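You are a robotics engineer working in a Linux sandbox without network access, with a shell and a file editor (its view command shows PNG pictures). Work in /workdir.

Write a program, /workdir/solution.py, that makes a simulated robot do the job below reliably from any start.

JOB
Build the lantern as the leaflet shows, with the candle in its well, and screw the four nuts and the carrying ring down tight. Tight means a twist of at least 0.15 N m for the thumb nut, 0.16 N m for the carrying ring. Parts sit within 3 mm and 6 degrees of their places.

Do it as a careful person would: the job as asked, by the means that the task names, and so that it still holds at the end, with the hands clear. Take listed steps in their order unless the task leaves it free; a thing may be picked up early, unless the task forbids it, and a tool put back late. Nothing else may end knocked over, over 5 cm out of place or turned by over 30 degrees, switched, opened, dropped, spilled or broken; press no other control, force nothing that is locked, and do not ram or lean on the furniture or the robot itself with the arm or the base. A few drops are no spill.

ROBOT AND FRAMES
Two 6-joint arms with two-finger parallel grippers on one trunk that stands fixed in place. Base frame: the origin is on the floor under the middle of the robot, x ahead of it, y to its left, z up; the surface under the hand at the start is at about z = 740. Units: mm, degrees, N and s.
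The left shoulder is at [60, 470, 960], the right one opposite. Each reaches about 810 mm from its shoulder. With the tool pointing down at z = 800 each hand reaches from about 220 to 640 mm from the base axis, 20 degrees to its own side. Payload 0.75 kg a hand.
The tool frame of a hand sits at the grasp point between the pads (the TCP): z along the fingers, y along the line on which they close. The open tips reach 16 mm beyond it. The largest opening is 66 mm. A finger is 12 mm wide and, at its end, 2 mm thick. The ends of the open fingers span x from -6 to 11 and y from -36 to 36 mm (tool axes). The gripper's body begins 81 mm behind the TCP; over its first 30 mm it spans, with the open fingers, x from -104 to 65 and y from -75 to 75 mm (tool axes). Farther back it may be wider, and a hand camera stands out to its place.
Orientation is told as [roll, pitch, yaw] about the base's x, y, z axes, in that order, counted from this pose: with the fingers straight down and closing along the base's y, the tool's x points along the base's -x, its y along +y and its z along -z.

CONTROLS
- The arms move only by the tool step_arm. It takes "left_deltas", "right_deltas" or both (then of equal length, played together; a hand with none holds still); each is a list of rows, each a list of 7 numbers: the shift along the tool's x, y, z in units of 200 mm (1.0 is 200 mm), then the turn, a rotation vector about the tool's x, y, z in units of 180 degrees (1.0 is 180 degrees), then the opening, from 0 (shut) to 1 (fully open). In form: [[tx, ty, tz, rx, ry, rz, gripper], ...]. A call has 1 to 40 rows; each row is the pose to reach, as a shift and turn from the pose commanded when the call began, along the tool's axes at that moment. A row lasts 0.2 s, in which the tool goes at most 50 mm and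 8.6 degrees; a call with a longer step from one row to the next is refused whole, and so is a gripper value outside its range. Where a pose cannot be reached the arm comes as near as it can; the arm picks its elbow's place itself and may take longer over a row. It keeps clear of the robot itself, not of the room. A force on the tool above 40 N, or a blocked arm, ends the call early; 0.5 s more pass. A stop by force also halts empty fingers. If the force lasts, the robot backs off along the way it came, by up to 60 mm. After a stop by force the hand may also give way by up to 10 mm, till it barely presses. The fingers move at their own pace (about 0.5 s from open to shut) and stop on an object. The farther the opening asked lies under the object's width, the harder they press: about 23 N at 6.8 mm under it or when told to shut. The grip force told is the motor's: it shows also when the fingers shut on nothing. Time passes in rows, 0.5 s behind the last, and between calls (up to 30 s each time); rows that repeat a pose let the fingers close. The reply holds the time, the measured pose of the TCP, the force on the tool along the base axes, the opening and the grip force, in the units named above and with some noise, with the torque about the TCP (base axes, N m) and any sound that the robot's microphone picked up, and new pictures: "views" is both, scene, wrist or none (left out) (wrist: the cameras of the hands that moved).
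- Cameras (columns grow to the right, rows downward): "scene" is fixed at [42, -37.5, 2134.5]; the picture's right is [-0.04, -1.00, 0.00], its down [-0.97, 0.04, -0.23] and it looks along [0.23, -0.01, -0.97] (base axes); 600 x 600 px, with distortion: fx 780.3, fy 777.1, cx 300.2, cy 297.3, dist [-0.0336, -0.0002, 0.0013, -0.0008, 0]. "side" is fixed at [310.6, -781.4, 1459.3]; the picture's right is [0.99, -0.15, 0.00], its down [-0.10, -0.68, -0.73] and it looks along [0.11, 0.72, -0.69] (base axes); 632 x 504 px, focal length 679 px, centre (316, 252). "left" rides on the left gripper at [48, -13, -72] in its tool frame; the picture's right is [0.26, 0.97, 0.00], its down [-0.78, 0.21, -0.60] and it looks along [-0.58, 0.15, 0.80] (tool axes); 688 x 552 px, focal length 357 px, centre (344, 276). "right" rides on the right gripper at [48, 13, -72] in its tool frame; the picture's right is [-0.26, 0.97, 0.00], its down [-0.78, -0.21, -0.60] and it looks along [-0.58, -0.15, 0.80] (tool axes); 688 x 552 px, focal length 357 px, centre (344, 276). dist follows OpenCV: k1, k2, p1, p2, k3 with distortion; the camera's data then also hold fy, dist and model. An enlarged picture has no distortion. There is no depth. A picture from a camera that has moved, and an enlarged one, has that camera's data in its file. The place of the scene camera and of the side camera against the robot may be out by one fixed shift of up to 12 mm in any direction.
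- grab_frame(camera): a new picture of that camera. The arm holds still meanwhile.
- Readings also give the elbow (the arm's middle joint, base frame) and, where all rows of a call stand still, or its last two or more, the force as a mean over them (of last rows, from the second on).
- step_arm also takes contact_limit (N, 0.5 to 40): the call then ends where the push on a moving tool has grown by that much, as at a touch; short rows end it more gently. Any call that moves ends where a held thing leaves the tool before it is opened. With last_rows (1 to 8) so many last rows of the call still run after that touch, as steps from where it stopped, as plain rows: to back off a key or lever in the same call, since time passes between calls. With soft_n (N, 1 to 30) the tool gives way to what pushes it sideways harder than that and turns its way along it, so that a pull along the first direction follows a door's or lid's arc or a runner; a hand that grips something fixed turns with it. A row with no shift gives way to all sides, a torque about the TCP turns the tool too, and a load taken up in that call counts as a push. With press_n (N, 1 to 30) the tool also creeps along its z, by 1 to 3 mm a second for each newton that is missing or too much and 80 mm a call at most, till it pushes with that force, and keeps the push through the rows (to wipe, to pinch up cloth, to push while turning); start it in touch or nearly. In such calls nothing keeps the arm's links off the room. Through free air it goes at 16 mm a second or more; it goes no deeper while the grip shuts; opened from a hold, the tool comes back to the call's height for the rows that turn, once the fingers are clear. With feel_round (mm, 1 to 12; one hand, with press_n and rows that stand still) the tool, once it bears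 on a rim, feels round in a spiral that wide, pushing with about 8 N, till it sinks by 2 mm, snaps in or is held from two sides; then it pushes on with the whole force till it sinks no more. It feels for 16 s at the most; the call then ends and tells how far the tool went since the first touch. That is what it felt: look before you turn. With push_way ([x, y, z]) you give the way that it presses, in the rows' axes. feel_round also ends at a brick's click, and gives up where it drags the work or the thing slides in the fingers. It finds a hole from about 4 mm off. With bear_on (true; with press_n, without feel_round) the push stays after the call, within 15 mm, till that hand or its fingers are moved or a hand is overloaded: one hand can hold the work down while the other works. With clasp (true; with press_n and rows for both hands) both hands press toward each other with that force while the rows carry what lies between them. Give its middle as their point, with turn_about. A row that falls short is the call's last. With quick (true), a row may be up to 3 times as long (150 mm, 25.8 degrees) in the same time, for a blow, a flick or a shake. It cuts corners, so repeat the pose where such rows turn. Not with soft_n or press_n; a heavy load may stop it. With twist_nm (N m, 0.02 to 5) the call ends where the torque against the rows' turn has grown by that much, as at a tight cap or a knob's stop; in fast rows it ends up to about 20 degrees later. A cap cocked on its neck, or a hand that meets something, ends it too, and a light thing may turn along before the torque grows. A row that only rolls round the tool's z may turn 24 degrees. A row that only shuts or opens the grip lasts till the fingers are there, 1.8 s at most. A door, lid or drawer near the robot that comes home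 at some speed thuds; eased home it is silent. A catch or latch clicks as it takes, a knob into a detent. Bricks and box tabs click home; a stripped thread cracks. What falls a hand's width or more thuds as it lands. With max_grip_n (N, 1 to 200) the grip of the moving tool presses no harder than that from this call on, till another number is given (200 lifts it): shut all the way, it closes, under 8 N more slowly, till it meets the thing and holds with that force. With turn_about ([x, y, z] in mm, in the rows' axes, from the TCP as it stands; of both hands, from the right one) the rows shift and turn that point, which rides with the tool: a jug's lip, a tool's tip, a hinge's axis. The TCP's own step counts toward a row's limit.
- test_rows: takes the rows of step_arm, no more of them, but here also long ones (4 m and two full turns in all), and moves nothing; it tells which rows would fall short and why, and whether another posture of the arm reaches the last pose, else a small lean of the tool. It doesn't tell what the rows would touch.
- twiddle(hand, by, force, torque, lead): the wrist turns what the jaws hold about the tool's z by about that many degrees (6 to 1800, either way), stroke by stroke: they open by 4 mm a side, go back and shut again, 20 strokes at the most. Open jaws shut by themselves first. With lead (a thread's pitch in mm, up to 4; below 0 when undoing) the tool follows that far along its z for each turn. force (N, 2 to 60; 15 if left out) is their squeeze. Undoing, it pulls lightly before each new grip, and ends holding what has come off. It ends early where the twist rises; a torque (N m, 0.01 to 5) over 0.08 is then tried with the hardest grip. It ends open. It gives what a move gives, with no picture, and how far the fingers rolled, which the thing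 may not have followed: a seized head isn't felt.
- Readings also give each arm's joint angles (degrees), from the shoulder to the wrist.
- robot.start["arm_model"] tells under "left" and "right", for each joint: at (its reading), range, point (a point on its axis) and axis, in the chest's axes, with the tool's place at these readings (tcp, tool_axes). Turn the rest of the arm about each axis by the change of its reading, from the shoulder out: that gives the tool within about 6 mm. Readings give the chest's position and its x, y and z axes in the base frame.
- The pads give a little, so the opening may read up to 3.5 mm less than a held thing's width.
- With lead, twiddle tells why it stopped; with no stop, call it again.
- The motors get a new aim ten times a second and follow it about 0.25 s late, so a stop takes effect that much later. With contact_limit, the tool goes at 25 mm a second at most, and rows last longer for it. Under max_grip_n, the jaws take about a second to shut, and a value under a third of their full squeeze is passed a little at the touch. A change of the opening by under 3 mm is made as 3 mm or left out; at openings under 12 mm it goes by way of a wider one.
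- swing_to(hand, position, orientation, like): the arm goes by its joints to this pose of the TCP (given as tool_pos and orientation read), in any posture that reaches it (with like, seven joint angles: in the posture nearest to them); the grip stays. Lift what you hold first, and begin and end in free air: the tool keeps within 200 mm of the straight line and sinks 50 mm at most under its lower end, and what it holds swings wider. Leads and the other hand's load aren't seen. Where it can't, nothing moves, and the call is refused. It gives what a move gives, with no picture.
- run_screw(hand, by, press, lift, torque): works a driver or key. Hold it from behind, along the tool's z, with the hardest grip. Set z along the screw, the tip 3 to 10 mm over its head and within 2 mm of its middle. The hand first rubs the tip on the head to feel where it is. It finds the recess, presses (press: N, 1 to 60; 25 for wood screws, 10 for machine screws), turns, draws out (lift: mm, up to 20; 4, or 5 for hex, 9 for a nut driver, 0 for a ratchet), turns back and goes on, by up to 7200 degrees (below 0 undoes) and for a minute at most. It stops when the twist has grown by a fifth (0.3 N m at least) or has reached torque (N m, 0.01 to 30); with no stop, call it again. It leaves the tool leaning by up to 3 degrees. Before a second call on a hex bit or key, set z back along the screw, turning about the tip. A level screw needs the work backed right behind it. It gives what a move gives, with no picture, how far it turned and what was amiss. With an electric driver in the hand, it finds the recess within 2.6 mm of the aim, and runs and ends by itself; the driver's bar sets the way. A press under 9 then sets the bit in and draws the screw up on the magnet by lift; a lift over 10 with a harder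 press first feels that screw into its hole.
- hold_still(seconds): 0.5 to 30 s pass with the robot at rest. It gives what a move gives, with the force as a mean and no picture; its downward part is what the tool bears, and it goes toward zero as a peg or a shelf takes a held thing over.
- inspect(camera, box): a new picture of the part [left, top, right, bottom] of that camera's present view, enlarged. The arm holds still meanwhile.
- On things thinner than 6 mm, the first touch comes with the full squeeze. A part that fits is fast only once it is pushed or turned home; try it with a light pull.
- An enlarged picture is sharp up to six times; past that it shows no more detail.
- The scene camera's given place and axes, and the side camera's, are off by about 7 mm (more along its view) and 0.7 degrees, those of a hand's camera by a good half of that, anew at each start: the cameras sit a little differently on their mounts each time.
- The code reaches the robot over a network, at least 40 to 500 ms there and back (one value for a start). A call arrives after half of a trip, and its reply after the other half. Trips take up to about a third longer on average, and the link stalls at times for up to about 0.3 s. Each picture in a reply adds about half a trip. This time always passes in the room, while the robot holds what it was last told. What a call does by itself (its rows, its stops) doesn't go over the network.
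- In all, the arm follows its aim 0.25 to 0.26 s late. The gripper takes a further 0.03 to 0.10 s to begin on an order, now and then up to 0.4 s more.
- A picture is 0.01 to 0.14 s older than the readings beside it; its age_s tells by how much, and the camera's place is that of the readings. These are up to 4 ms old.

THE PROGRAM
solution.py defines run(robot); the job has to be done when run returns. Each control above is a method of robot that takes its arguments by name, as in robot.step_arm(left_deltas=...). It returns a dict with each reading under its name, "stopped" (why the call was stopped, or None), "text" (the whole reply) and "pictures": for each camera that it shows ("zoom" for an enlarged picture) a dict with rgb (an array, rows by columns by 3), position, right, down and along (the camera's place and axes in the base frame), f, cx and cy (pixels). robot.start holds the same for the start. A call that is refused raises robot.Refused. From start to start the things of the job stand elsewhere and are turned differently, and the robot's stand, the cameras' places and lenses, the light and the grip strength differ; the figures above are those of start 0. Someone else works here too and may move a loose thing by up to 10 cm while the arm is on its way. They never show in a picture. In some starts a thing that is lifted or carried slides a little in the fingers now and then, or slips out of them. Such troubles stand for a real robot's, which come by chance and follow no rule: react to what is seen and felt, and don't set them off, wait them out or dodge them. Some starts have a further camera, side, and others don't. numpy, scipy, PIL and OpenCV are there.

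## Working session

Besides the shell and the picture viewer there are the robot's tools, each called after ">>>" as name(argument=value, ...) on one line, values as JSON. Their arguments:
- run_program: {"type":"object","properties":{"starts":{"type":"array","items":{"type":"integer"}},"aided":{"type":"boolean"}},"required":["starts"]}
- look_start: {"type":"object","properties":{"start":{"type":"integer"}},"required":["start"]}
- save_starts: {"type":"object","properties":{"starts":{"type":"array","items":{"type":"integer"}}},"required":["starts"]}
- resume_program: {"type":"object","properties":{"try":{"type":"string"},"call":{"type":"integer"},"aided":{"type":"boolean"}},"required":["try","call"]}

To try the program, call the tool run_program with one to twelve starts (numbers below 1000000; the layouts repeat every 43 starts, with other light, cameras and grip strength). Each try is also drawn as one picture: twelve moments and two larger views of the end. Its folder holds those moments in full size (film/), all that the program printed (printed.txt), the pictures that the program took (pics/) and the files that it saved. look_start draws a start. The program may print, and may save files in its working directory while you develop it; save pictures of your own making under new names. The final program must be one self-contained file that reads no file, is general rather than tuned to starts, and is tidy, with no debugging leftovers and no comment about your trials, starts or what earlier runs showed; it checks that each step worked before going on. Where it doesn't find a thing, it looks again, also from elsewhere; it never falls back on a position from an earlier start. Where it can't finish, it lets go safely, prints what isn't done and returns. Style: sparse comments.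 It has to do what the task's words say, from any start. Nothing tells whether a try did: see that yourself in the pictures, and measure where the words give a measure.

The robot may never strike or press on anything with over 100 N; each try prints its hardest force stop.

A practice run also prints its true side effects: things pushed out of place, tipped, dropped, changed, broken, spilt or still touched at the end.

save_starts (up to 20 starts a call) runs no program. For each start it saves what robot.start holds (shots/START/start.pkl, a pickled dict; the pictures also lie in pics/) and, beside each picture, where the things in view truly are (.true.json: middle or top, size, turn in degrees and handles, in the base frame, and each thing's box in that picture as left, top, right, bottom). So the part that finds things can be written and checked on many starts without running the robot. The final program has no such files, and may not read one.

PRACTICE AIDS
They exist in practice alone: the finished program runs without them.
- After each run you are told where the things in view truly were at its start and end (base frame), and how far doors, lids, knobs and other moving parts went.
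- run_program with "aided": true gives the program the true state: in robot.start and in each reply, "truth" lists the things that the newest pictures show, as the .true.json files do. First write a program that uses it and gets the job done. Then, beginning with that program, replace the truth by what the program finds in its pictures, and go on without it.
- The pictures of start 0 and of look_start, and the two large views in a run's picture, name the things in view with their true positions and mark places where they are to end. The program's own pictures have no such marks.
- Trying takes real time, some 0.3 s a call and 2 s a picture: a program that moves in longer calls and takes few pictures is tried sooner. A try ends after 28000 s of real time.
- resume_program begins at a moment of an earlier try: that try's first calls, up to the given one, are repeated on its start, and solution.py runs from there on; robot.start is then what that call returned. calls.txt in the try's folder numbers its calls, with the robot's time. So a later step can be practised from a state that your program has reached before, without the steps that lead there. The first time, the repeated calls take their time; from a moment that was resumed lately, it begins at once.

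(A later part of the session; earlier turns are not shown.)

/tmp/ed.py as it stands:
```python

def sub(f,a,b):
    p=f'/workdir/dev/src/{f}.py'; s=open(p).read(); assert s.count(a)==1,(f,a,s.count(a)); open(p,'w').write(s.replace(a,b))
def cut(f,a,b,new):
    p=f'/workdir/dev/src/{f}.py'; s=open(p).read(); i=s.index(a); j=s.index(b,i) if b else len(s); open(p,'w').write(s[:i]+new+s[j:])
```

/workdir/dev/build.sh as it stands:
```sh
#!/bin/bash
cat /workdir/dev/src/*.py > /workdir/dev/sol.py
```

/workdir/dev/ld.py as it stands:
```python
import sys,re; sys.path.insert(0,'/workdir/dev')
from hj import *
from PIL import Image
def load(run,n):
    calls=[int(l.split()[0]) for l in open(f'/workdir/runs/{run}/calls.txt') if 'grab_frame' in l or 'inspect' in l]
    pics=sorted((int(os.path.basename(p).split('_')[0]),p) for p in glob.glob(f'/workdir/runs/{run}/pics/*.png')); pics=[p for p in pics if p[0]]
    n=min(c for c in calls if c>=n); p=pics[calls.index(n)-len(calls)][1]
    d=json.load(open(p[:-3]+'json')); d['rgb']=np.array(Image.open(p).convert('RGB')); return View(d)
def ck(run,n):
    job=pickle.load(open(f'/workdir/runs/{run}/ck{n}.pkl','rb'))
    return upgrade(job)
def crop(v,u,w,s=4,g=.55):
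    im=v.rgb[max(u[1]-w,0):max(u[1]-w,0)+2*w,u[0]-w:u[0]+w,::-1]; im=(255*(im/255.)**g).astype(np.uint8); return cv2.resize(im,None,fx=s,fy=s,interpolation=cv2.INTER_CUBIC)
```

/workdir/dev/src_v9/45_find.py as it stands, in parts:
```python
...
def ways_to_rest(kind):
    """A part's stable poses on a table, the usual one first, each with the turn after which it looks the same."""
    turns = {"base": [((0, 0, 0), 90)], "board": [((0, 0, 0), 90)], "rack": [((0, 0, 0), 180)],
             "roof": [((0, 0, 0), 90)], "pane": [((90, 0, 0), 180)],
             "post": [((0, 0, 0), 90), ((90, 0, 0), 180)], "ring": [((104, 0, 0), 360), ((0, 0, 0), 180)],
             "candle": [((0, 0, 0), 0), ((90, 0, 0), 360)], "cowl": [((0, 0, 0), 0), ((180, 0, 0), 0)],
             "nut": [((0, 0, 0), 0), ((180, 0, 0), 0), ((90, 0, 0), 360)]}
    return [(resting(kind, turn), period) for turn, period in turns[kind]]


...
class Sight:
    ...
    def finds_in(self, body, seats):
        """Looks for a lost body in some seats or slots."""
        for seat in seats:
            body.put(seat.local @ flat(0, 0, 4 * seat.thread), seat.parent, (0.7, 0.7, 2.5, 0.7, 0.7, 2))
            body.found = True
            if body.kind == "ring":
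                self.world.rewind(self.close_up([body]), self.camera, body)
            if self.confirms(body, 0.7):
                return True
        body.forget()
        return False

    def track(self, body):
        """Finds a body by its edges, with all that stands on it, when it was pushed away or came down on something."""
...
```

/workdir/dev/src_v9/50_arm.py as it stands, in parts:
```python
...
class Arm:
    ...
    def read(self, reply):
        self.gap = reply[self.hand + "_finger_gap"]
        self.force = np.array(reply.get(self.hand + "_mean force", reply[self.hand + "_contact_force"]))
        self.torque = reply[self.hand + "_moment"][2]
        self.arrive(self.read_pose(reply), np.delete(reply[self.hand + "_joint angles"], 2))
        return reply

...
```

```bash
cd /workdir && sed -n 136,233p dev/src/60_plan.py; sed -n 262,287p dev/src/20_shapes.py; python3 dev/mont.py view/a.png 3 0.8 runs/038_start82/film/02_205s.png runs/038_start82/v0130.jpg runs/038_start82/v0138.jpg
```

```text
def move_costs(arm, grasps, T, targets, rise, watched):
    """How awkward each grasp is for each target. A watched move is better with the camera looking down."""
    picks = T @ grasps.taken
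    costs = grasps.costs + arm.strain(picks) + 0.3 * arm.strain(shifted(picks, 50 * Z)) + 8 * abs(picks[:, 2, 1])
    ks = np.flatnonzero(np.isfinite(costs) & (abs(picks[:, 2, 1]) < 0.3) & (lean_of(picks) > 120))
    puts = targets[None] @ grasps.held[ks, None]
    table = np.full((len(picks), len(targets)), np.inf)
    table[ks] = (costs[ks, None] + 0.5 * (arm.strain(puts) + arm.strain(shifted(puts, rise * Z)))
                 + abs(arm.solve(puts)[..., 5] - arm.solve(picks[ks])[:, None, 5]) / 150
                 + watched * (np.maximum(-puts[..., 2, 0] - 0.15, 0) / 0.13) ** 2)
    return table


def release(relief, body, T, fresh):
    """The cost of letting a part go with the hand at T, and how far above T that is best done.
    A pane that comes fresh to its grooves can slide down the last bit by itself."""
    gap, least = GRASPS[body.kind].width + 8, 8 if body.kind == "candle" else 4
    heights = (20, 10, 0) if fresh and body.kind == "pane" else (0,)
    return min(((relief.crowding(shifted(T, h * Z), gap, least) + h / 10, h) for h in heights), key=lambda pair: pair[0])


def plan_move(arms, body, T, targets, rise, before, after, watched=False, margin=4):
    """The best way to take a body from T to one of the targets, arriving from rise mm above it."""
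    best, limit = None, 45
    for grasps in grasps_for(body, T)[:1 if watched else 2]:
        costs = np.array([move_costs(arm, grasps, T, np.array(targets), rise, watched) + 0.5 * (arm.q[0] < -30)
                          for arm in arms])
        for a, k, j in zip(*np.unravel_index(np.argsort(costs, axis=None), costs.shape)):
            if costs[a, k, j] >= limit:
                break
            cost = costs[a, k, j] + before.crowding(T @ grasps.taken[k], grasps.opening, margin)
            if cost < limit:
                cost += release(after, body, targets[j] @ grasps.held[k], norm((T - targets[j])[:2, 3]) > 15)[0]
            if cost < limit:
                best, limit = Move(cost, arms[a], grasps, k, targets[j]), cost
    return best


def least_costs(arms, body, targets, rise):
    """For each target, how awkward the best watched move of a body is, whatever stands about."""
    return np.min([np.full(len(targets), 25)] + [move_costs(arm, grasps, body.T, np.array(targets), rise, True).min(0)
                                                 for arm in arms for grasps in grasps_for(body, body.T)[:1]], 0)


def plan_carry(arms, base, site, relief):
    """How both hands can take the base by two opposite rods: the poses it goes through and each hand's grasp."""
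    grasps, outline, best = GRASPS["base"], base.shape.solids[0].skin(8), (np.inf, None, None)
    hand = hand_points(grasps.opening)[::4]
    for turn in wrap(yaw_of(site) - yaw_of(base.T), 90) + np.array([0, 90, -90]):
        for late in ((0, 0), (0, 0.8), (0, 0.4), (0.6, 0), (0.6, 0.6)):
            ahead, aside, about = np.clip((np.linspace(0, 1, 16)[:, None] - (0, *late)) / (1 - np.r_[0, late]), 0, 1).T
            places = base.p + np.c_[ahead, aside, ahead] * (site[:3, 3] - base.p)
            way = np.array([flat(*p, yaw) for p, yaw in zip(places, yaw_of(base.T) + turn * about)])
            lift = 16 + max(relief.height(apply(T, outline), 8).max() for T in way) - TABLE
            for a, b in CORNERS:
                cost, holds = abs(turn) / 30 + max(late) + (lift / 16) ** 2 - 0.4, []
                for arm, rod in zip(arms, (flat(50 * a, 50 * b, 0), flat(-50 * a, -50 * b, 0))):
                    G = rod @ grasps.held
                    apart = ((hand @ G[:, :3, :3].transpose(0, 2, 1) + G[:, None, :3, 3]) @ unit(rod[:3, 3])).min(1)
                    costs = sum(arm.strain(shifted(T @ G, lift * Z)) for T in way[::5]) / 2 + np.maximum(45 - apart, 0) / 5
                    costs[(apart < 25) | (np.ptp([arm.solve(T @ G)[:, 5] for T in way[::3]], axis=0) > 200)] = np.inf
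                    k = next((k for k in np.argsort(costs)[:20]
                              if all(np.isfinite(relief.crowding(T @ G[k], grasps.opening)) for T in way[::15])), None)
                    cost += np.inf if k is None else costs[k]
                    holds.append(G[k])
                if cost < best[0]:
                    best = cost, [way[0], *shifted(way, lift * Z), way[-1]], holds
    return best


def raised(arm, T, z):
    """Joint angles for T lifted to z, drawn in toward the shoulder where that is out of reach."""
    T = shifted(T, max(z - T[2, 3], 0) * Z)
    w = apply(T, -HAND * Z) - shoulder(arm.hand)
    spare = np.sqrt(max(597 ** 2 - w[2] ** 2, 1)) - norm(w[:2])
    return np.clip(arm.solve(shifted(T, min(spare, 0) * unit(w * (1, 1, 0)))), LOWEST, HIGHEST)


def route(arm, q, relief, floor=0):
    """The corners of a way to the joint angles q that clears the table's things."""
    load = [apply(b.local, b.shape.hull) for b in arm.world.bodies if b.parent is arm.tool]
    P = np.vstack([hand_points(max(arm.gap, arm.opening))[::3]] + load)

    def room(q):
        return relief.room(apply(arm.pose_at(q), P), 16)

    start, end = arm.T, arm.pose_at(q)
    best = None
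    for z in range(int(max(min(start[2, 3], end[2, 3]), floor)), 1240, 25):
        tops = [raised(arm, T, z) if T[2, 3] < z else at for T, at in ((start, arm.q), (end, q))]
        count = int(max(norm(start[:3, 3] - end[:3, 3]) / 18, abs(tops[0] - tops[1]).max() / 7)) + 2
        least = min(room(at) for at in np.linspace(*tops, count))
        if best is None or least > best[0]:
            best = least, z
        if least > (12 if count < 5 else 24):
            break
    up, down = ([raised(arm, T, z) for z in np.arange(best[1], T[2, 3] + 5, -45)] for T in (start, end))
    return up[::-1] + down + [q]

def fingertips_shape(gap):
    s = Shape()
    for side in (1, -1):
        for edge in (((9.6, 0.1, 17.3), (-2.3, -0.1, 17.0)), ((-2.3, -0.1, 17.0), (-17.0, 3.9, -25)),
                     ((7.4, 2.3, 17.3), (13.1, 13.4, -10))):
            s.line(*((np.array(edge) + gap / 2 * Y) * (1, side, 1)), unit((1, 0, -1)), step=2)
    s.solid(box((-1, -1, 0), (1, 1, 1)))
    s.clear = True
    return s.done()


def finger_solid(side):
    levels = ((TIP, -2.5, 9.8, 0, 2.3), (-38, -22, 24, 3, 24), (-52, -27, 27, 4, 26), (-81, -19, 19, 5, 26))
    return Solid([(x, side * y, z) for z, x0, x1, y0, y1 in levels for x in (x0, x1) for y in (y0, y1)])


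SHAPES = {"base": base_shape(), "post": post_shape(), "board": board_shape(), "rack": rack_shape(),
          "roof": roof_shape(), "pane": pane_shape(), "nut": nut_shape(), "cowl": cowl_shape(),
          "candle": candle_shape(), "ring": ring_shape(), "leaflet": leaflet_shape()}
FINGERS = {side: finger_solid(side) for side in (1, -1)}
PALM = [Solid(box((-20, -76, -106), (30, 76, -81))), Solid(box((-119, -22, -140), (25, 22, -94))),
        Solid(box((-32, -32, -225), (32, 32, -100)))]
LENS = Solid(box((20, -26, -96), (65, 26, -74)))
LIMB = Solid(box((-30, -30, -20), (30, 30, 320)))
PLATFORM = Solid(box((-400, -640, 700), (168, 640, 836)))
```

View /workdir/view/a.png

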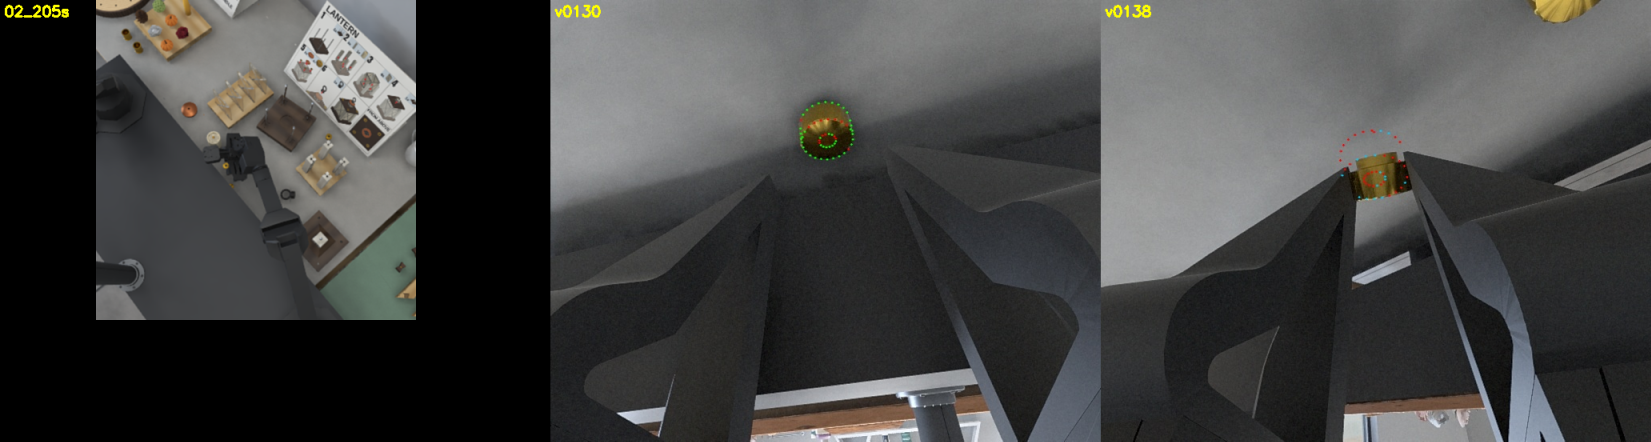

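```bash
cd /workdir && python3 - <<'E'
exec(open('/tmp/ed.py').read())
sub('45_find','''((180, 0, 0), 0), ((90, 0, 0), 360)]}''','''((180, 0, 0), 0), ((90, 0, 0), 360), ((46, 0, 0), 360)]}''')
sub('45_find','''        return False
    def ranked''','''        return False

    def ranked''')
E
bash dev/build.sh; cat /tmp/mk.py /tmp/idt.py; W=230 dev/lg 038_start46 40 62 -s; echo; W=230 dev/lg 038_start58 1030 1100 -s | cut -c1-200
```

```text
import sys; sys.path.insert(0,'/workdir/dev')
from ld import *
def last_ck(run,n): return max(c for c in (int(p.split('ck')[-1][:-4]) for p in glob.glob(f'/workdir/runs/{run}/ck*')) if c<=n)
def hand_sight(run,n,h):
    job=ck(run,last_ck(run,n)); arm=[a for a in job.arms if a.hand[0]==h][0]; v=load(run,n)
    for a in job.arms:
        if a is not arm: a.arrive(forward(a.hand,PARKED),PARKED)
    arm.arrive(v.told@inv(arm.mount),arm.q); arm.gap=38
    return job,Sight(job.world,v,arm.camera)
if __name__=='__main__':
  ims=[]
  for run,n,h,kind in (('033_start12',657,'r','ring'),('033_start12',678,'r','ring'),('033_start1',363,'r','nut'),('033_start21',676,'r','nut')):
    job,s=hand_sight(run,n,h); im=(255*(s.view.rgb[...,::-1]/255.)**.7).astype(np.uint8); m=s.unexplained(kind)>0
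    e=cv2.morphologyEx(m.astype(np.uint8),cv2.MORPH_GRADIENT,np.ones((2,2)))>0; im[e]=(255,0,255); ims.append(im[:400])
  cv2.imwrite('view/a.png',np.vstack([np.hstack(ims[:2]),np.hstack(ims[2:])]))
import sys; sys.path.insert(0,'/tmp')
from mk import *
def events(run):
    L=open(f'/workdir/runs/{run}/log.txt').read().split('\n'); calls={int(l.split()[0]):l.split()[-1] for l in open(f'/workdir/runs/{run}/calls.txt')}
    on=False;n0=0
    for i,l in enumerate(L):
        m=re.match(r'\s*#(\d+)',l)
        if m: n0=int(m[1])
        on|='CHAOS' in l or 'TROUBLE' in l
        m=re.search(r'DISCOVER (nut|ring|cowl) True \[(.*?)\]',l)
        if m and on:
            n1=next((int(re.match(r'\s*#(\d+)',x)[1]) for x in L[i:] if re.match(r'\s*#(\d+)',x)),max(calls)+1)
            yield i+1,m[1],np.array(eval(m[2])),[c for c in range(n0+1,n1) if calls.get(c) in('inspect','grab_frame')],calls
def sight_for(run,pos,cs,calls):
    job=ck(run,last_ck(run,cs[0]))
    for a in job.arms: a.arrive(forward(a.hand,PARKED),PARKED)
    best=None
    for c in cs:
        v=load(run,c); cam=min(job.cameras.values(),key=lambda k:norm(k.p-v.told[:3,3]))
        if norm(cam.p-v.told[:3,3])>60:
            arm=min(job.arms,key=lambda a:norm(shoulder(a.hand)-v.told[:3,3]))
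            for arm in job.arms:
                q=inverse(arm.hand,v.told@inv(arm.mount))
                if norm(forward(arm.hand,q)[:3,3]-(v.told@inv(arm.mount))[:3,3])<1 and abs(q[2])>20 and last_hand(run,c)==arm.hand: break
            arm.arrive(v.told@inv(arm.mount),arm.q); arm.gap=gap_at(run,c,arm.hand); cam=arm.camera; best=(0,v,cam,c,None); continue
        if calls[c]=='grab_frame': grey=Sight(job.world,v,cam).grey; continue
        d=norm(v.pixels(apply(inv(cam.T),pos))-(v.w/2,v.h/2))
        if best is None or d<=best[0]+5: best=(d,v,cam,c,grey)
    return job,Sight(job.world,best[1],best[2],grey=best[4]),best[3]
def gap_at(run,c,hand):
    g=66
    for l in open(f'/workdir/runs/{run}/log.txt'):
        m=re.match(r'\s*#(\d+) \[\d+\] (\w) .* gap (\S+) g',l)
        if m and int(m[1])<c and m[2]==hand[0].upper(): g=float(m[3])
    return g
def last_hand(run,c):
    calls=[int(l.split()[0]) for l in open(f'/workdir/runs/{run}/calls.txt') if 'grab_frame' in l or 'inspect' in l]
    pics=sorted((int(os.path.basename(p).split('_')[0]),p) for p in glob.glob(f'/workdir/runs/{run}/pics/*.png')); pics=[p for p in pics if p[0]]
    return pics[calls.index(c)-len(calls)][1].split('_')[-1][:-4]
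_r=Sight.ranked
def rk(s,*a):
    r=_r(s,*a); D.rank=r; return r
Sight.ranked=rk
if __name__=='__main__':
  ims=[]
  for run in sys.argv[1:]:
    for line,kind,pos,cs,calls in events(run):
        job,s,c=sight_for(run,pos,cs,calls); w=job.world
        loose=[b for b in w.parts[kind] if b.seat is None]
        body=min(loose,key=lambda b:(b.found and b.parent not in w.tools,norm(b.p-pos)))
        if len(loose)>1:
            for b in loose: b.forget()
        body.forget(); relief=Relief(w,w.parts['leaflet']); ways=ways_to_rest(kind)
        body.rest(shifted(ways[0][0],pos-apply(ways[0][0],body.shape.middle))); D.fits=[]; D.rank=[]; t=time.time()
        ok=s.identifies(body,ways,relief)
        by={}
        for sc,T,z in D.rank: by.setdefault(int(round(lean_of(level(T,ways)))),round(float(sc),2))
        print(len(ims),run[4:],line,kind,pos,'zoom' if s.camera in job.cameras.values() else 'hand',ok,by,np.round(body.middle),*map(fs,D.fits),f'{time.time()-t:.1f}s',flush=True)
        im=(255*(s.view.rgb[...,::-1]/255.)**.7).astype(np.uint8); u=s.pixels(pos); r=int(s.view.f[0]*36/norm(s.camera.p-pos))
        im=cv2.warpAffine(im,np.array([[80/r,0,80-u[0]*80/r],[0,80/r,80-u[1]*80/r]]),(160,160))
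        for f in D.fits:
            for p,h in zip(f.uv,f.hit): cv2.circle(im,tuple(((p-u)*80/r+80).astype(int).tolist()),0,(0,255,0) if h else (0,0,255),-1)
        cv2.putText(im,f'{len(ims)} {"Y" if ok else "n"}{lean_of(body.T):.0f}',(2,12),0,.45,(255,255,0),1); ims.append(im)
  while len(ims)%8: ims.append(0*ims[0])
  cv2.imwrite('view/a.png',np.vstack([np.hstack(ims[k:k+8]) for k in range(0,len(ims),8)]))
#42  R 24r [133.3,573.3,-123.5,10.7,10,147.1,66] -> t69.2 [126.8,-659.5,1114.4] [-6.3,-7.2,-19.7] F[0.8,-1.4,2.2] M[0.1,0.01,0.02] gap 65.9 g0.0
#43  L 34r [-37.5,-700.1,263,5.8,-6.7,-13.7,38.5] -> t76.8 [422.3,55.6,783.1] [-1.6,-14,33] F[-0.6,-0.2,0.9] M[0.08,0.07,0.02] gap 38.1 g0.0
LOOK l v44 base:0.89/19 nut:0.88/56 | at [422.2,57,746.5] y0 true [428,60,746] z740.0 y-18 t0
#45  L 3r [3.4,-2.9,19.8,1,-0.1,-0.2,38.5] -> t78.5 [431,52.5,782.3] [-3.3,-15,31.2] F[-2.7,3.6,22.4] M[1.23,1.17,-0.05] gap 38.1 g0.2
#46  L 9r [10.4,2.9,14.3,-0.7,0.8,-1.3,38.5] -> t81.0 [434.5,50.6,782.6] [-3.9,-15,30.8] F[-6.2,10,37.6] M[1.79,1.41,-0.32] gap 38.1 g0.1
#47  L 2r [8.5,6.8,14.2,-1.4,0.7,-1.7,38.5] -> t82.1 [433.8,50.1,783.1] [-3.8,-14.9,30.7] F[-0.1,-1,4] M[0.28,0.1,0.05] gap 38.1 g0.1
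! stopped in row 2 (left hand): the force on the tool passed its limit at 43 N (the readings are from after the stop); the commanded pose is now the measured one
#48  L 2r [0,0,0,0,0,0,0] -> t83.3 [433.5,49.9,783.1] [-3.8,-14.8,30.7] F[-0.56,0.36,1.42] M[0.03,-0.03,0] gap 0.0 g23.7
TROUBLE the nut was not grasped
> recover
> free_hands
#49  L 1r [0,0,0,0,0,0,0] -> t84.2 [433.5,49.9,783.1] [-3.8,-14.8,30.7] F[-0.2,0.71,0.2] M[0,-0.01,0] gap 0.0 g23.1
#50  L 2r [0,0,0,0,0,0,12] -> t85.5 [434.2,49.3,783.1] [-4.1,-15,30.6] F[0.55,-1.67,2.56] M[0.28,0.16,0.05] gap 12.0 g0.0
#51  L 5r [-13.7,-7.2,-55.9,1,-0.2,-0.1,12] -> t87.2 [432.8,51.3,826.2] [-3.7,-15.1,30.7] F[0,-0.7,-1.8] M[-0.05,-0.07,-0.06] gap 12.0 g0.0
#52  L 32r [-121.9,657.1,-316.3,-10.4,7.9,11.3,12] -> t94.4 [126.8,660.1,1115.9] [5.8,-7,19.9] F[0.4,0.4,1.8] M[-0.1,0.02,-0.02] gap 12.0 g0.1
> make_room
> search 
> move_base
#55  L 35r [4,-741.5,115.4,25.4,19.8,-154.7,27.5] -> t106.2 [388.5,-14.6,915.9] [0.8,24.6,175.5] F[1.5,-0.3,-0.1] M[0.03,0.05,0.02] gap 28.0 g0.1
#56  L 1r [10.5,3.7,-20.6,-1.9,0.8,-0.6,27.5] -> t107.1 [388.3,-14,917.3] [1,24.2,175.5] F[0.4,-0.3,-2.2] M[-0.05,-0.09,0] gap 28.0 g0.1
LOOK l v57 base:0.98/221 | at [450.3,-55.1,818.5] y7 true [456,-52,819] z740.0 y7 t0
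#58  R 28r [-146.9,679.9,128.5,-14.8,30.4,48.1,27.5] -> t113.9 [512,-96.6,919.7] [1.1,22.5,-69.1] F[2.8,1.9,0.6] M[0,0.06,0.02] gap 28.0 g0.1
LOOK r v59 roof:0.94/94 base:0.90/234 | at [450.5,-55.3,818.5] y7 true [456,-52,819] z740.0 y7 t0
LOOK l v60 base:0.96/221 | at [450.7,-55.1,818.5] y7 true [456,-52,819] z740.0 y7 t0
#61  L 4r [-25.1,0.3,47.9,0.3,-0.1,0.6,27.5] -> t116.3 [389.7,-18.5,886.3] [2.2,25.1,176.1] F[0.1,-1,1.3] M[0.08,0.06,0.05] gap 28.0 g0.0
#62  L 2r [-1.6,-2,2.8,-0,-0.4,0.4,27.5] -> t117.4 [388.4,-17,880.4] [2,24.9,175.6] F[0.8,-1.6,0.6] M[0.06,0.04,0.03] gap 28.0 g0.0

#1030  L 4r [0,0,0,0,0,3,0] -> t1652.9 [384.4,69.7,910] [-0.4,-0.4,49.7] F[4.1,-2.3,0.2] M[0.09,-0.03,0.03] gap 18.6 g33.6
#1031  L 4r [0,0,0,0,-0,3,0] -> t1654.3 [384.4,69.6,910.1] [-0.4,-0.4,47.4] F[1.2,-0.6,-0.5] M[-0.07,-0.1,0.07] gap 18.4 g32.6
TIGHTEN 0.240
#1032  L 1r [-2.9,-0.4,-0,0,-0.3,-0.9,0] -> t1655.1 [383.9,70.2,910.2] [-0.2,-0.4,47.3] F[-0.4,0.5,0.4] M[-0.08,-0.1,0.06] gap 18.4 g33.0
#1033  L 2r [0,0,0,0,0,0,31] -> t1656.3 [383.2,70,910.4] [-0.1,-0.4,47.2] F[-0.61,0.59,-1.99] M[-0.07,-0.02,0] gap 31.5 g0.0
#1034  L 3r [-0.1,0.5,-18.9,0.1,0,0,31] -> t1657.5 [382.3,70.7,922.7] [0.2,-0.5,47] F[1.5,-1.6,-1.2] M[-0.03,-0.04,0.02] gap 31.5 g0.1
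LOOK l v1035 base+:0.90/58 nut:0.81/54 | miss [-0.3,0.6,1,-0.4,-0.3,-0] true [380,66,893] z887.0 y-65 t0 B[328,17,819] y88 t0
#1036  L 5r [-0.2,0.5,-45.6,-0.1,-0.1,0.1,31] -> t1659.5 [381.7,71.3,968.4] [0.3,-0.5,46.9] F[0.8,-0.6,-1.8] M[-0.06,-0.03,0.03] gap 31.5 g0.1
CHECKPOINT 1036 t1659.5 nut
> install ring
> search 
> ferry ring
PLAN ring right cost 10.4 tilt 30/31 camz -0.52 w6 spot [-11,3,38] to [375,-153,754]
#1037  L 26r [-256.1,585.3,-149.2,-6.6,-8.2,26.9,31] -> t1667.4 [128.2,659.7,1115.7] [5.8,-7.1,20] F[1.3,0.6,1.6] M[-0.05,-0.01,-0.03] gap 31.5 g0.1
#1038  R 34r [-206.4,750.2,277.6,-15.7,-25.8,-38.1,19] -> t1674.8 [596.3,-68.2,782.2] [-4,-29.6,22.5] F[0.4,0.3,1.2] M[-0.04,0.07,-0.03] gap 19.6 g0.1
LOOK r v1039 ring:0.81/108(s16) | at [595.1,-53.3,748.6] y89 
TROUBLE the ring has moved
> install ring
> search 
> ferry ring
PLAN ring right cost 9.7 tilt 29/12 camz -0.21 w6 spot [-6,4,41] to [364,-172,754]
#1040  R 8r [-7.1,-0.9,-0.1,-15.2,1.8,-21.2,19] -> t1679.5 [603.3,-67.3,784.6] [-0.2,-27.1,46.3] F[-0.1,0,1.1] M[-0.1,0.06,0.04] gap 19.6 g0.1
LOOK r v1041 ring:0.81/124 | at [595.4,-51.9,749.2] y89 
#1042  R 3r [6.8,1.6,18.9,-0.5,-0.6,-0,19] -> t1681.0 [601.9,-65.8,761.4] [0.3,-27.1,46.7] F[-4.5,-3.1,2] M[0.01,0.02,0] gap 19.6 g0.0
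#1043  R 3r [3.9,0.5,4.4,0,0.3,0.6,19] -> t1682.2 [602.5,-64.7,759.4] [0.6,-27.7,46.3] F[1.7,0.8,1.7] M[-0.05,0.01,0.02] gap 19.6 g0.0
#1044  R 2r [-1,0.6,-1.8,0.2,0.4,-0.2,19] -> t1683.2 [601.6,-66.2,758.9] [0.6,-27,46] F[-5.9,-3.7,0.6] M[0.04,-0.04,0.01] gap 19.6 g0.1
#1045  R 2r [0,0,0,0,0,0,0] -> t1684.4 [604,-67.5,760.9] [0.6,-27.2,45.8] F[-2.9,-2.12,1.29] M[0.05,-0.04,0.01] gap 0.0 g23.1
TROUBLE the ring was not grasped
> recover
> free_hands
#1046  R 1r [-0.6,-1.9,-1.1,0.1,-0.1,0.2,0] -> t1685.2 [603.1,-67.7,759.3] [0.7,-26.8,45.8] F[-4,-2.7,0.8] M[0.02,0.05,0.01] gap 0.0 g22.2
#1047  R 2r [0,0,0,0,0,0,12] -> t1686.8 [603.6,-68.4,759.3] [0.3,-26.8,46.1] F[-2.74,-2.1,1.06] M[-0.01,0.05,0] gap 12.0 g0.1
#1048  R 5r [-32.8,-1.1,-57.2,0.6,-1,-0.1,12] -> t1688.4 [602.5,-70.1,803.8] [0.4,-26.2,45.6] F[2.4,2.4,-2.7] M[0.09,-0.03,-0.01] gap 12.0 g0.0
#1049  R 32r [532.8,-67.5,-617.2,26.1,22.8,61.8,12] -> t1695.5 [124.7,-660.1,1113.8] [-5.7,-7.4,-19.7] F[-0.1,-1,1.5] M[-0.06,-0.04,0.02] gap 12.0 g0.0
> install ring
> search 
> ferry ring
PLAN ring right cost 10.1 tilt 38/22 camz -0.37 w6 spot [0,2,43] to [364,-172,754]
#1052  R 35r [-206.5,756.2,283.5,-34.2,-31.6,-86.3,19] -> t1705.7 [601.4,-66.1,776.4] [-7.1,-34.7,75.9] F[-0.4,-0.3,0.8] M[-0.05,0.05,0.01] gap 19.1 g0.1
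LOOK r v1053 ring:0.19/78! | at [595.4,-51.8,749.2] y89 
DISCOVER ring False [573,-50,748]
TROUBLE the ring is not where it was
> recover
> free_hands
#1054  R 34r [369.3,229.9,-711.3,34.4,32.5,86.5,19] -> t1715.0 [122.2,-658.9,1116.1] [-6.4,-7,-20] F[-0.2,-2,1.3] M[-0.04,-0.06,0.05] gap 19.1 g0.0
> install ring
> search 
DISCOVER ring True [577,-62,748] ring:0.92/128
> ferry ring
PLAN ring right cost 9.3 tilt 27/22 camz -0.37 w6 spot [-14,-0,33] to [398,-254,754]
#1059  R 34r [-192.8,749.8,269.9,-8.4,-28.8,-80.5,19] -> t1726.6 [583.4,-69.1,781] [-20.2,-17.8,67.5] F[0.9,-0.1,1.6] M[-0.05,0,0.03] gap 19.1 g0.1
LOOK r v1060 ring:0.77/75 | at [577.2,-60.9,748.2] y113 
#1061  R 2r [-4.4,8.7,13.2,1.4,-1.2,-0.7,19] -> t1728.0 [585.8,-66.6,764.8] [-21.5,-18.1,68.2] F[-3.9,-3.7,2.6] M[-0.03,0.09,-0.01] gap 18.9 g0.0
#1062  R 3r [-1.5,3.3,1.7,0.1,-0.3,-0,19] -> t1729.2 [586.7,-64.8,764.5] [-21.7,-18.3,68.2] F[-3.6,-3.9,2.4] M[0.01,0.07,0.05] gap 18.9 g0.0
#1063  R 2r [-2.8,1.4,-4.9,0.1,-0.4,-0.1,19] -> t1730.2 [587,-64.3,763.5] [-22.3,-18.8,68.2] F[4.9,2.7,3.4] M[-0.05,0.2,-0.03] gap 18.4 g0.0
#1064  R 2r [-2.6,1.9,-2.3,-0.5,0,-0.3,19] -> t1731.2 [579.4,-57.5,763.3] [-21.5,-18.4,68.7] F[0.1,0,-0.6] M[0.05,-0.07,0.02] gap 19.1 g0.0
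#1065  R 2r [0,0,0,0,0,0,0] -> t1732.4 [578.4,-56.7,762.6] [-21.2,-18.4,68.7] F[1.77,1.49,-0.36] M[-0.03,0.04,-0.01] gap 0.0 g25.9
TROUBLE the ring was not grasped
> recover
> free_hands
#1066  R 1r [-0.1,0.3,-0,-0.1,-0,0.1,0] -> t1733.2 [578.3,-56.7,762.5] [-21.2,-18.4,68.7] F[1.5,1.4,0.5] M[-0.06,0.04,-0.01] gap 0.0 g26.2
#1067  R 2r [0,0,0,0,0,0,12] -> t1734.4 [576.9,-57.7,759.7] [-21.1,-18.3,68.8] F[2.6,2.2,1.07] M[-0.02,0.05,0] gap 12.0 g0.0
#1068  R 5r [-16.7,-17.4,-47.6,0,-0.3,0.1,12] -> t1736.0 [574.2,-59.2,800.2] [-20.7,-17.3,68.8] F[0.5,0.4,-2.4] M[0.06,-0.03,0.03] gap 12.0 g0.0
#1069  R 33r [587.3,1.8,-558.1,8.3,30.4,80.9,12] -> t1743.2 [124.1,-660.3,1112.9] [-5.6,-7,-19.3] F[0.8,-1.6,1.2] M[-0.05,-0.02,-0.02] gap 12.0 g0.1
> install ring
> search 
> ferry ring
PLAN ring right cost 9.9 tilt 33/22 camz -0.37 w6 spot [-15,-0,26] to [379,-221,754]
#1072  R 34r [-191.7,740.9,274.9,-4.5,-31.9,-56,19] -> t1753.4 [578.5,-70.1,785.1] [-22.2,-25.7,45.4] F[0.3,1.9,0.5] M[-0.05,0.04,-0.02] gap 19.1 g0.1
LOOK r v1073 ring:0.32/92!(s16) | at [577.2,-60.9,748.2] y113 
DISCOVER ring False [566,-25,748]
TROUBLE the ring is not where it was
> recover
> free_hands
#1074  R 33r [514.8,-319.7,-542.5,5.1,32.2,55.9,19] -> t1761.7 [127.3,-662,1114.7] [-6.2,-7,-19.8] F[0.5,-1.5,1] M[-0.09,-0.01,-0.03] gap 19.1 g0.1
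> install ring
> search 
DISCOVER ring True [566,-44,748] ring:0.69/129
> ferry ring
PLAN ring right cost 2.8 tilt 22/21 camz -0.30 w24 spot [-1,-4,8] to [391,-257,754]
#1079  R 35r [-150.2,744.8,270.6,-17.4,-18.2,-57.8,48] -> t1773.8 [542.2,-60.1,776.2] [-4.2,-20.1,41.4] F[-2.7,-2.6,1.7] M[0.01,0,0.03] gap 48.1 g0.1
LOOK r v1080 ring:0.92/98 | at [566.2,-43.8,748.9] y143 
#1081  R 3r [-2.8,2.8,15.5,-5.5,-1.3,5.1,48] -> t1775.3 [548,-55.5,762.2] [3,-21.5,36] F[-3.1,-3.4,0.8] M[-0.03,0.03,0.04] gap 48.1 g0.1
#1082  R 3r [1.5,4.9,3.2,-0.2,0.1,0.2,48] -> t1776.7 [547,-52.4,759] [3.4,-21.6,35.7] F[-3.4,-2.7,1.3] M[0.04,-0.05,0] gap 48.1 g0.3
#1083  R 2r [0,0,0,0,0,0,0] -> t1777.9 [547,-52.3,758.9] [3.4,-21.5,35.7] F[-3.26,-2.95,1.34] M[0.04,-0.05,-0.02] gap 22.3 g32.9
#1084  R 3r [-12.7,1.2,-30,0.2,-0.4,-0.1,0] -> t1779.1 [544.5,-54.4,771.5] [3.3,-20.5,35.8] F[2.8,2.8,-2.5] M[0.08,-0.05,0] gap 21.4 g33.1
> set_down right ring 
#1085  R 15r [224.9,-74.3,-94,34.6,6.6,52,0] -> t1782.8 [399.9,-255.5,793.2] [-12,-19.7,-19.8] F[-0.3,-0.8,0.7] M[-0.05,0.08,-0.03] gap 21.4 g32.7
LOOK r v1086 ring:0.79/68 | at [414.4,-267.3,779.2] y74 
#1087  R 4r [6.4,6.6,22.4,11.1,6,-7.6,0] -> t1784.5 [399.3,-253.9,767.3] [-24.8,-11.6,-14] F[-1.9,-2.8,0.1] M[0.07,-0.03,0.02] gap 21.4 g33.3
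#1088  R 6r [3.4,-0.1,8.3,0.2,0.2,0.1,0] -> t1786.3 [399.3,-255.2,763.9] [-24.7,-11.7,-13.9] F[-0.5,0.8,9.5] M[0.02,0.13,0] gap 21.4 g33.2
#1089  R 1r [-1.5,0,-3.4,-0.4,-0.2,0.1,0] -> t1787.2 [399.3,-255.2,764] [-24.8,-11.7,-13.9] F[-0.9,-0.1,3.3] M[0.1,-0.05,0.06] gap 21.4 g32.9
#1090  R 2r [0,0,0,0,0,0,38] -> t1788.3 [398.5,-259.4,766.9] [-25.9,-11.3,-13.6] F[-5.39,-4.22,13.88] M[0.1,0.21,0.05] gap 36.1 g0.1
#1091  R 3r [-9.6,-18.3,-37.4,0.4,-0.4,-0.3,38] -> t1789.5 [398.6,-259.8,796.6] [-25.8,-11.5,-13.8] F[0.7,2,-2.2] M[0.04,-0.06,0.09] gap 38.4 g0.1
LOOK r v1092 ring:0.85/85 | at [409.2,-268.9,748.7] y83 
CHECKPOINT 1092 t1789.5 ring
> install ring
> search 
> ferry ring ring 
PLAN ring right cost 13.2 tilt 22/78 camz 0.98 w24 spot [-2,-4,5] to [331,18,943]
#1093  R 30r [10.3,-5.4,17.8,-51,-29.1,-170,48] -> t1798.6 [389.6,-266.9,792.2] [6.5,-19.8,157.3] F[0.6,0.5,0.8] M[-0.06,0.07,0.06] gap 48.3 g0.1
LOOK r v1094 ring:0.95/115 | at [409.2,-268.1,749] y82 
#1095  R 3r [11.1,-6.6,23.5,0.8,-0.2,0.2,48] -> t1800.1 [390.3,-265.4,764.2] [6,-20.6,157] F[-1.9,-1.4,1.8] M[-0.05,0.08,0.04] gap 48.3 g0.1
#1096  R 3r [0.1,3.8,6.8,-0.7,-0.1,0.4,48] -> t1801.3 [390.3,-266,759.9] [6.1,-20.3,156.8] F[1,1.4,0.2] M[0.01,0.06,0.02] gap 48.3 g0.0
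#1097  R 2r [0,0,0,0,0,0,0] -> t1803.0 [390.7,-267,759.5] [6.2,-20.2,156.5] F[0.26,-0.04,6.53] M[0.06,-0.05,-0.1] gap 21.4 g33.1
#1098  R 3r [-8.5,1,-29.9,0.7,0.8,0.1,0] -> t1804.2 [390.2,-268.3,779.5] [6.7,-20.1,156.5] F[1.9,0.7,-3.1] M[0.09,-0.03,0] gap 21.4 g32.8
#1099  R 35r [-221.6,-218.6,-138.3,81.3,22.1,-151.5,0] -> t1811.9 [329.8,12.5,969.3] [-1.5,74.4,-37.9] F[0.1,-0.8,0.6] M[-0.04,-0.02,0.08] gap 21.4 g32.7
#1100  R 2r [-16.2,-1.3,4,-0.1,0.5,-0.6,0] -> t1812.9 [328.2,11.9,952.1] [-0.2,75,-36.7] F[-0.2,0.4,-0.3] M[-0.05,-0.04,0.03] gap 21.4 g33.7
> stand_by right   
```

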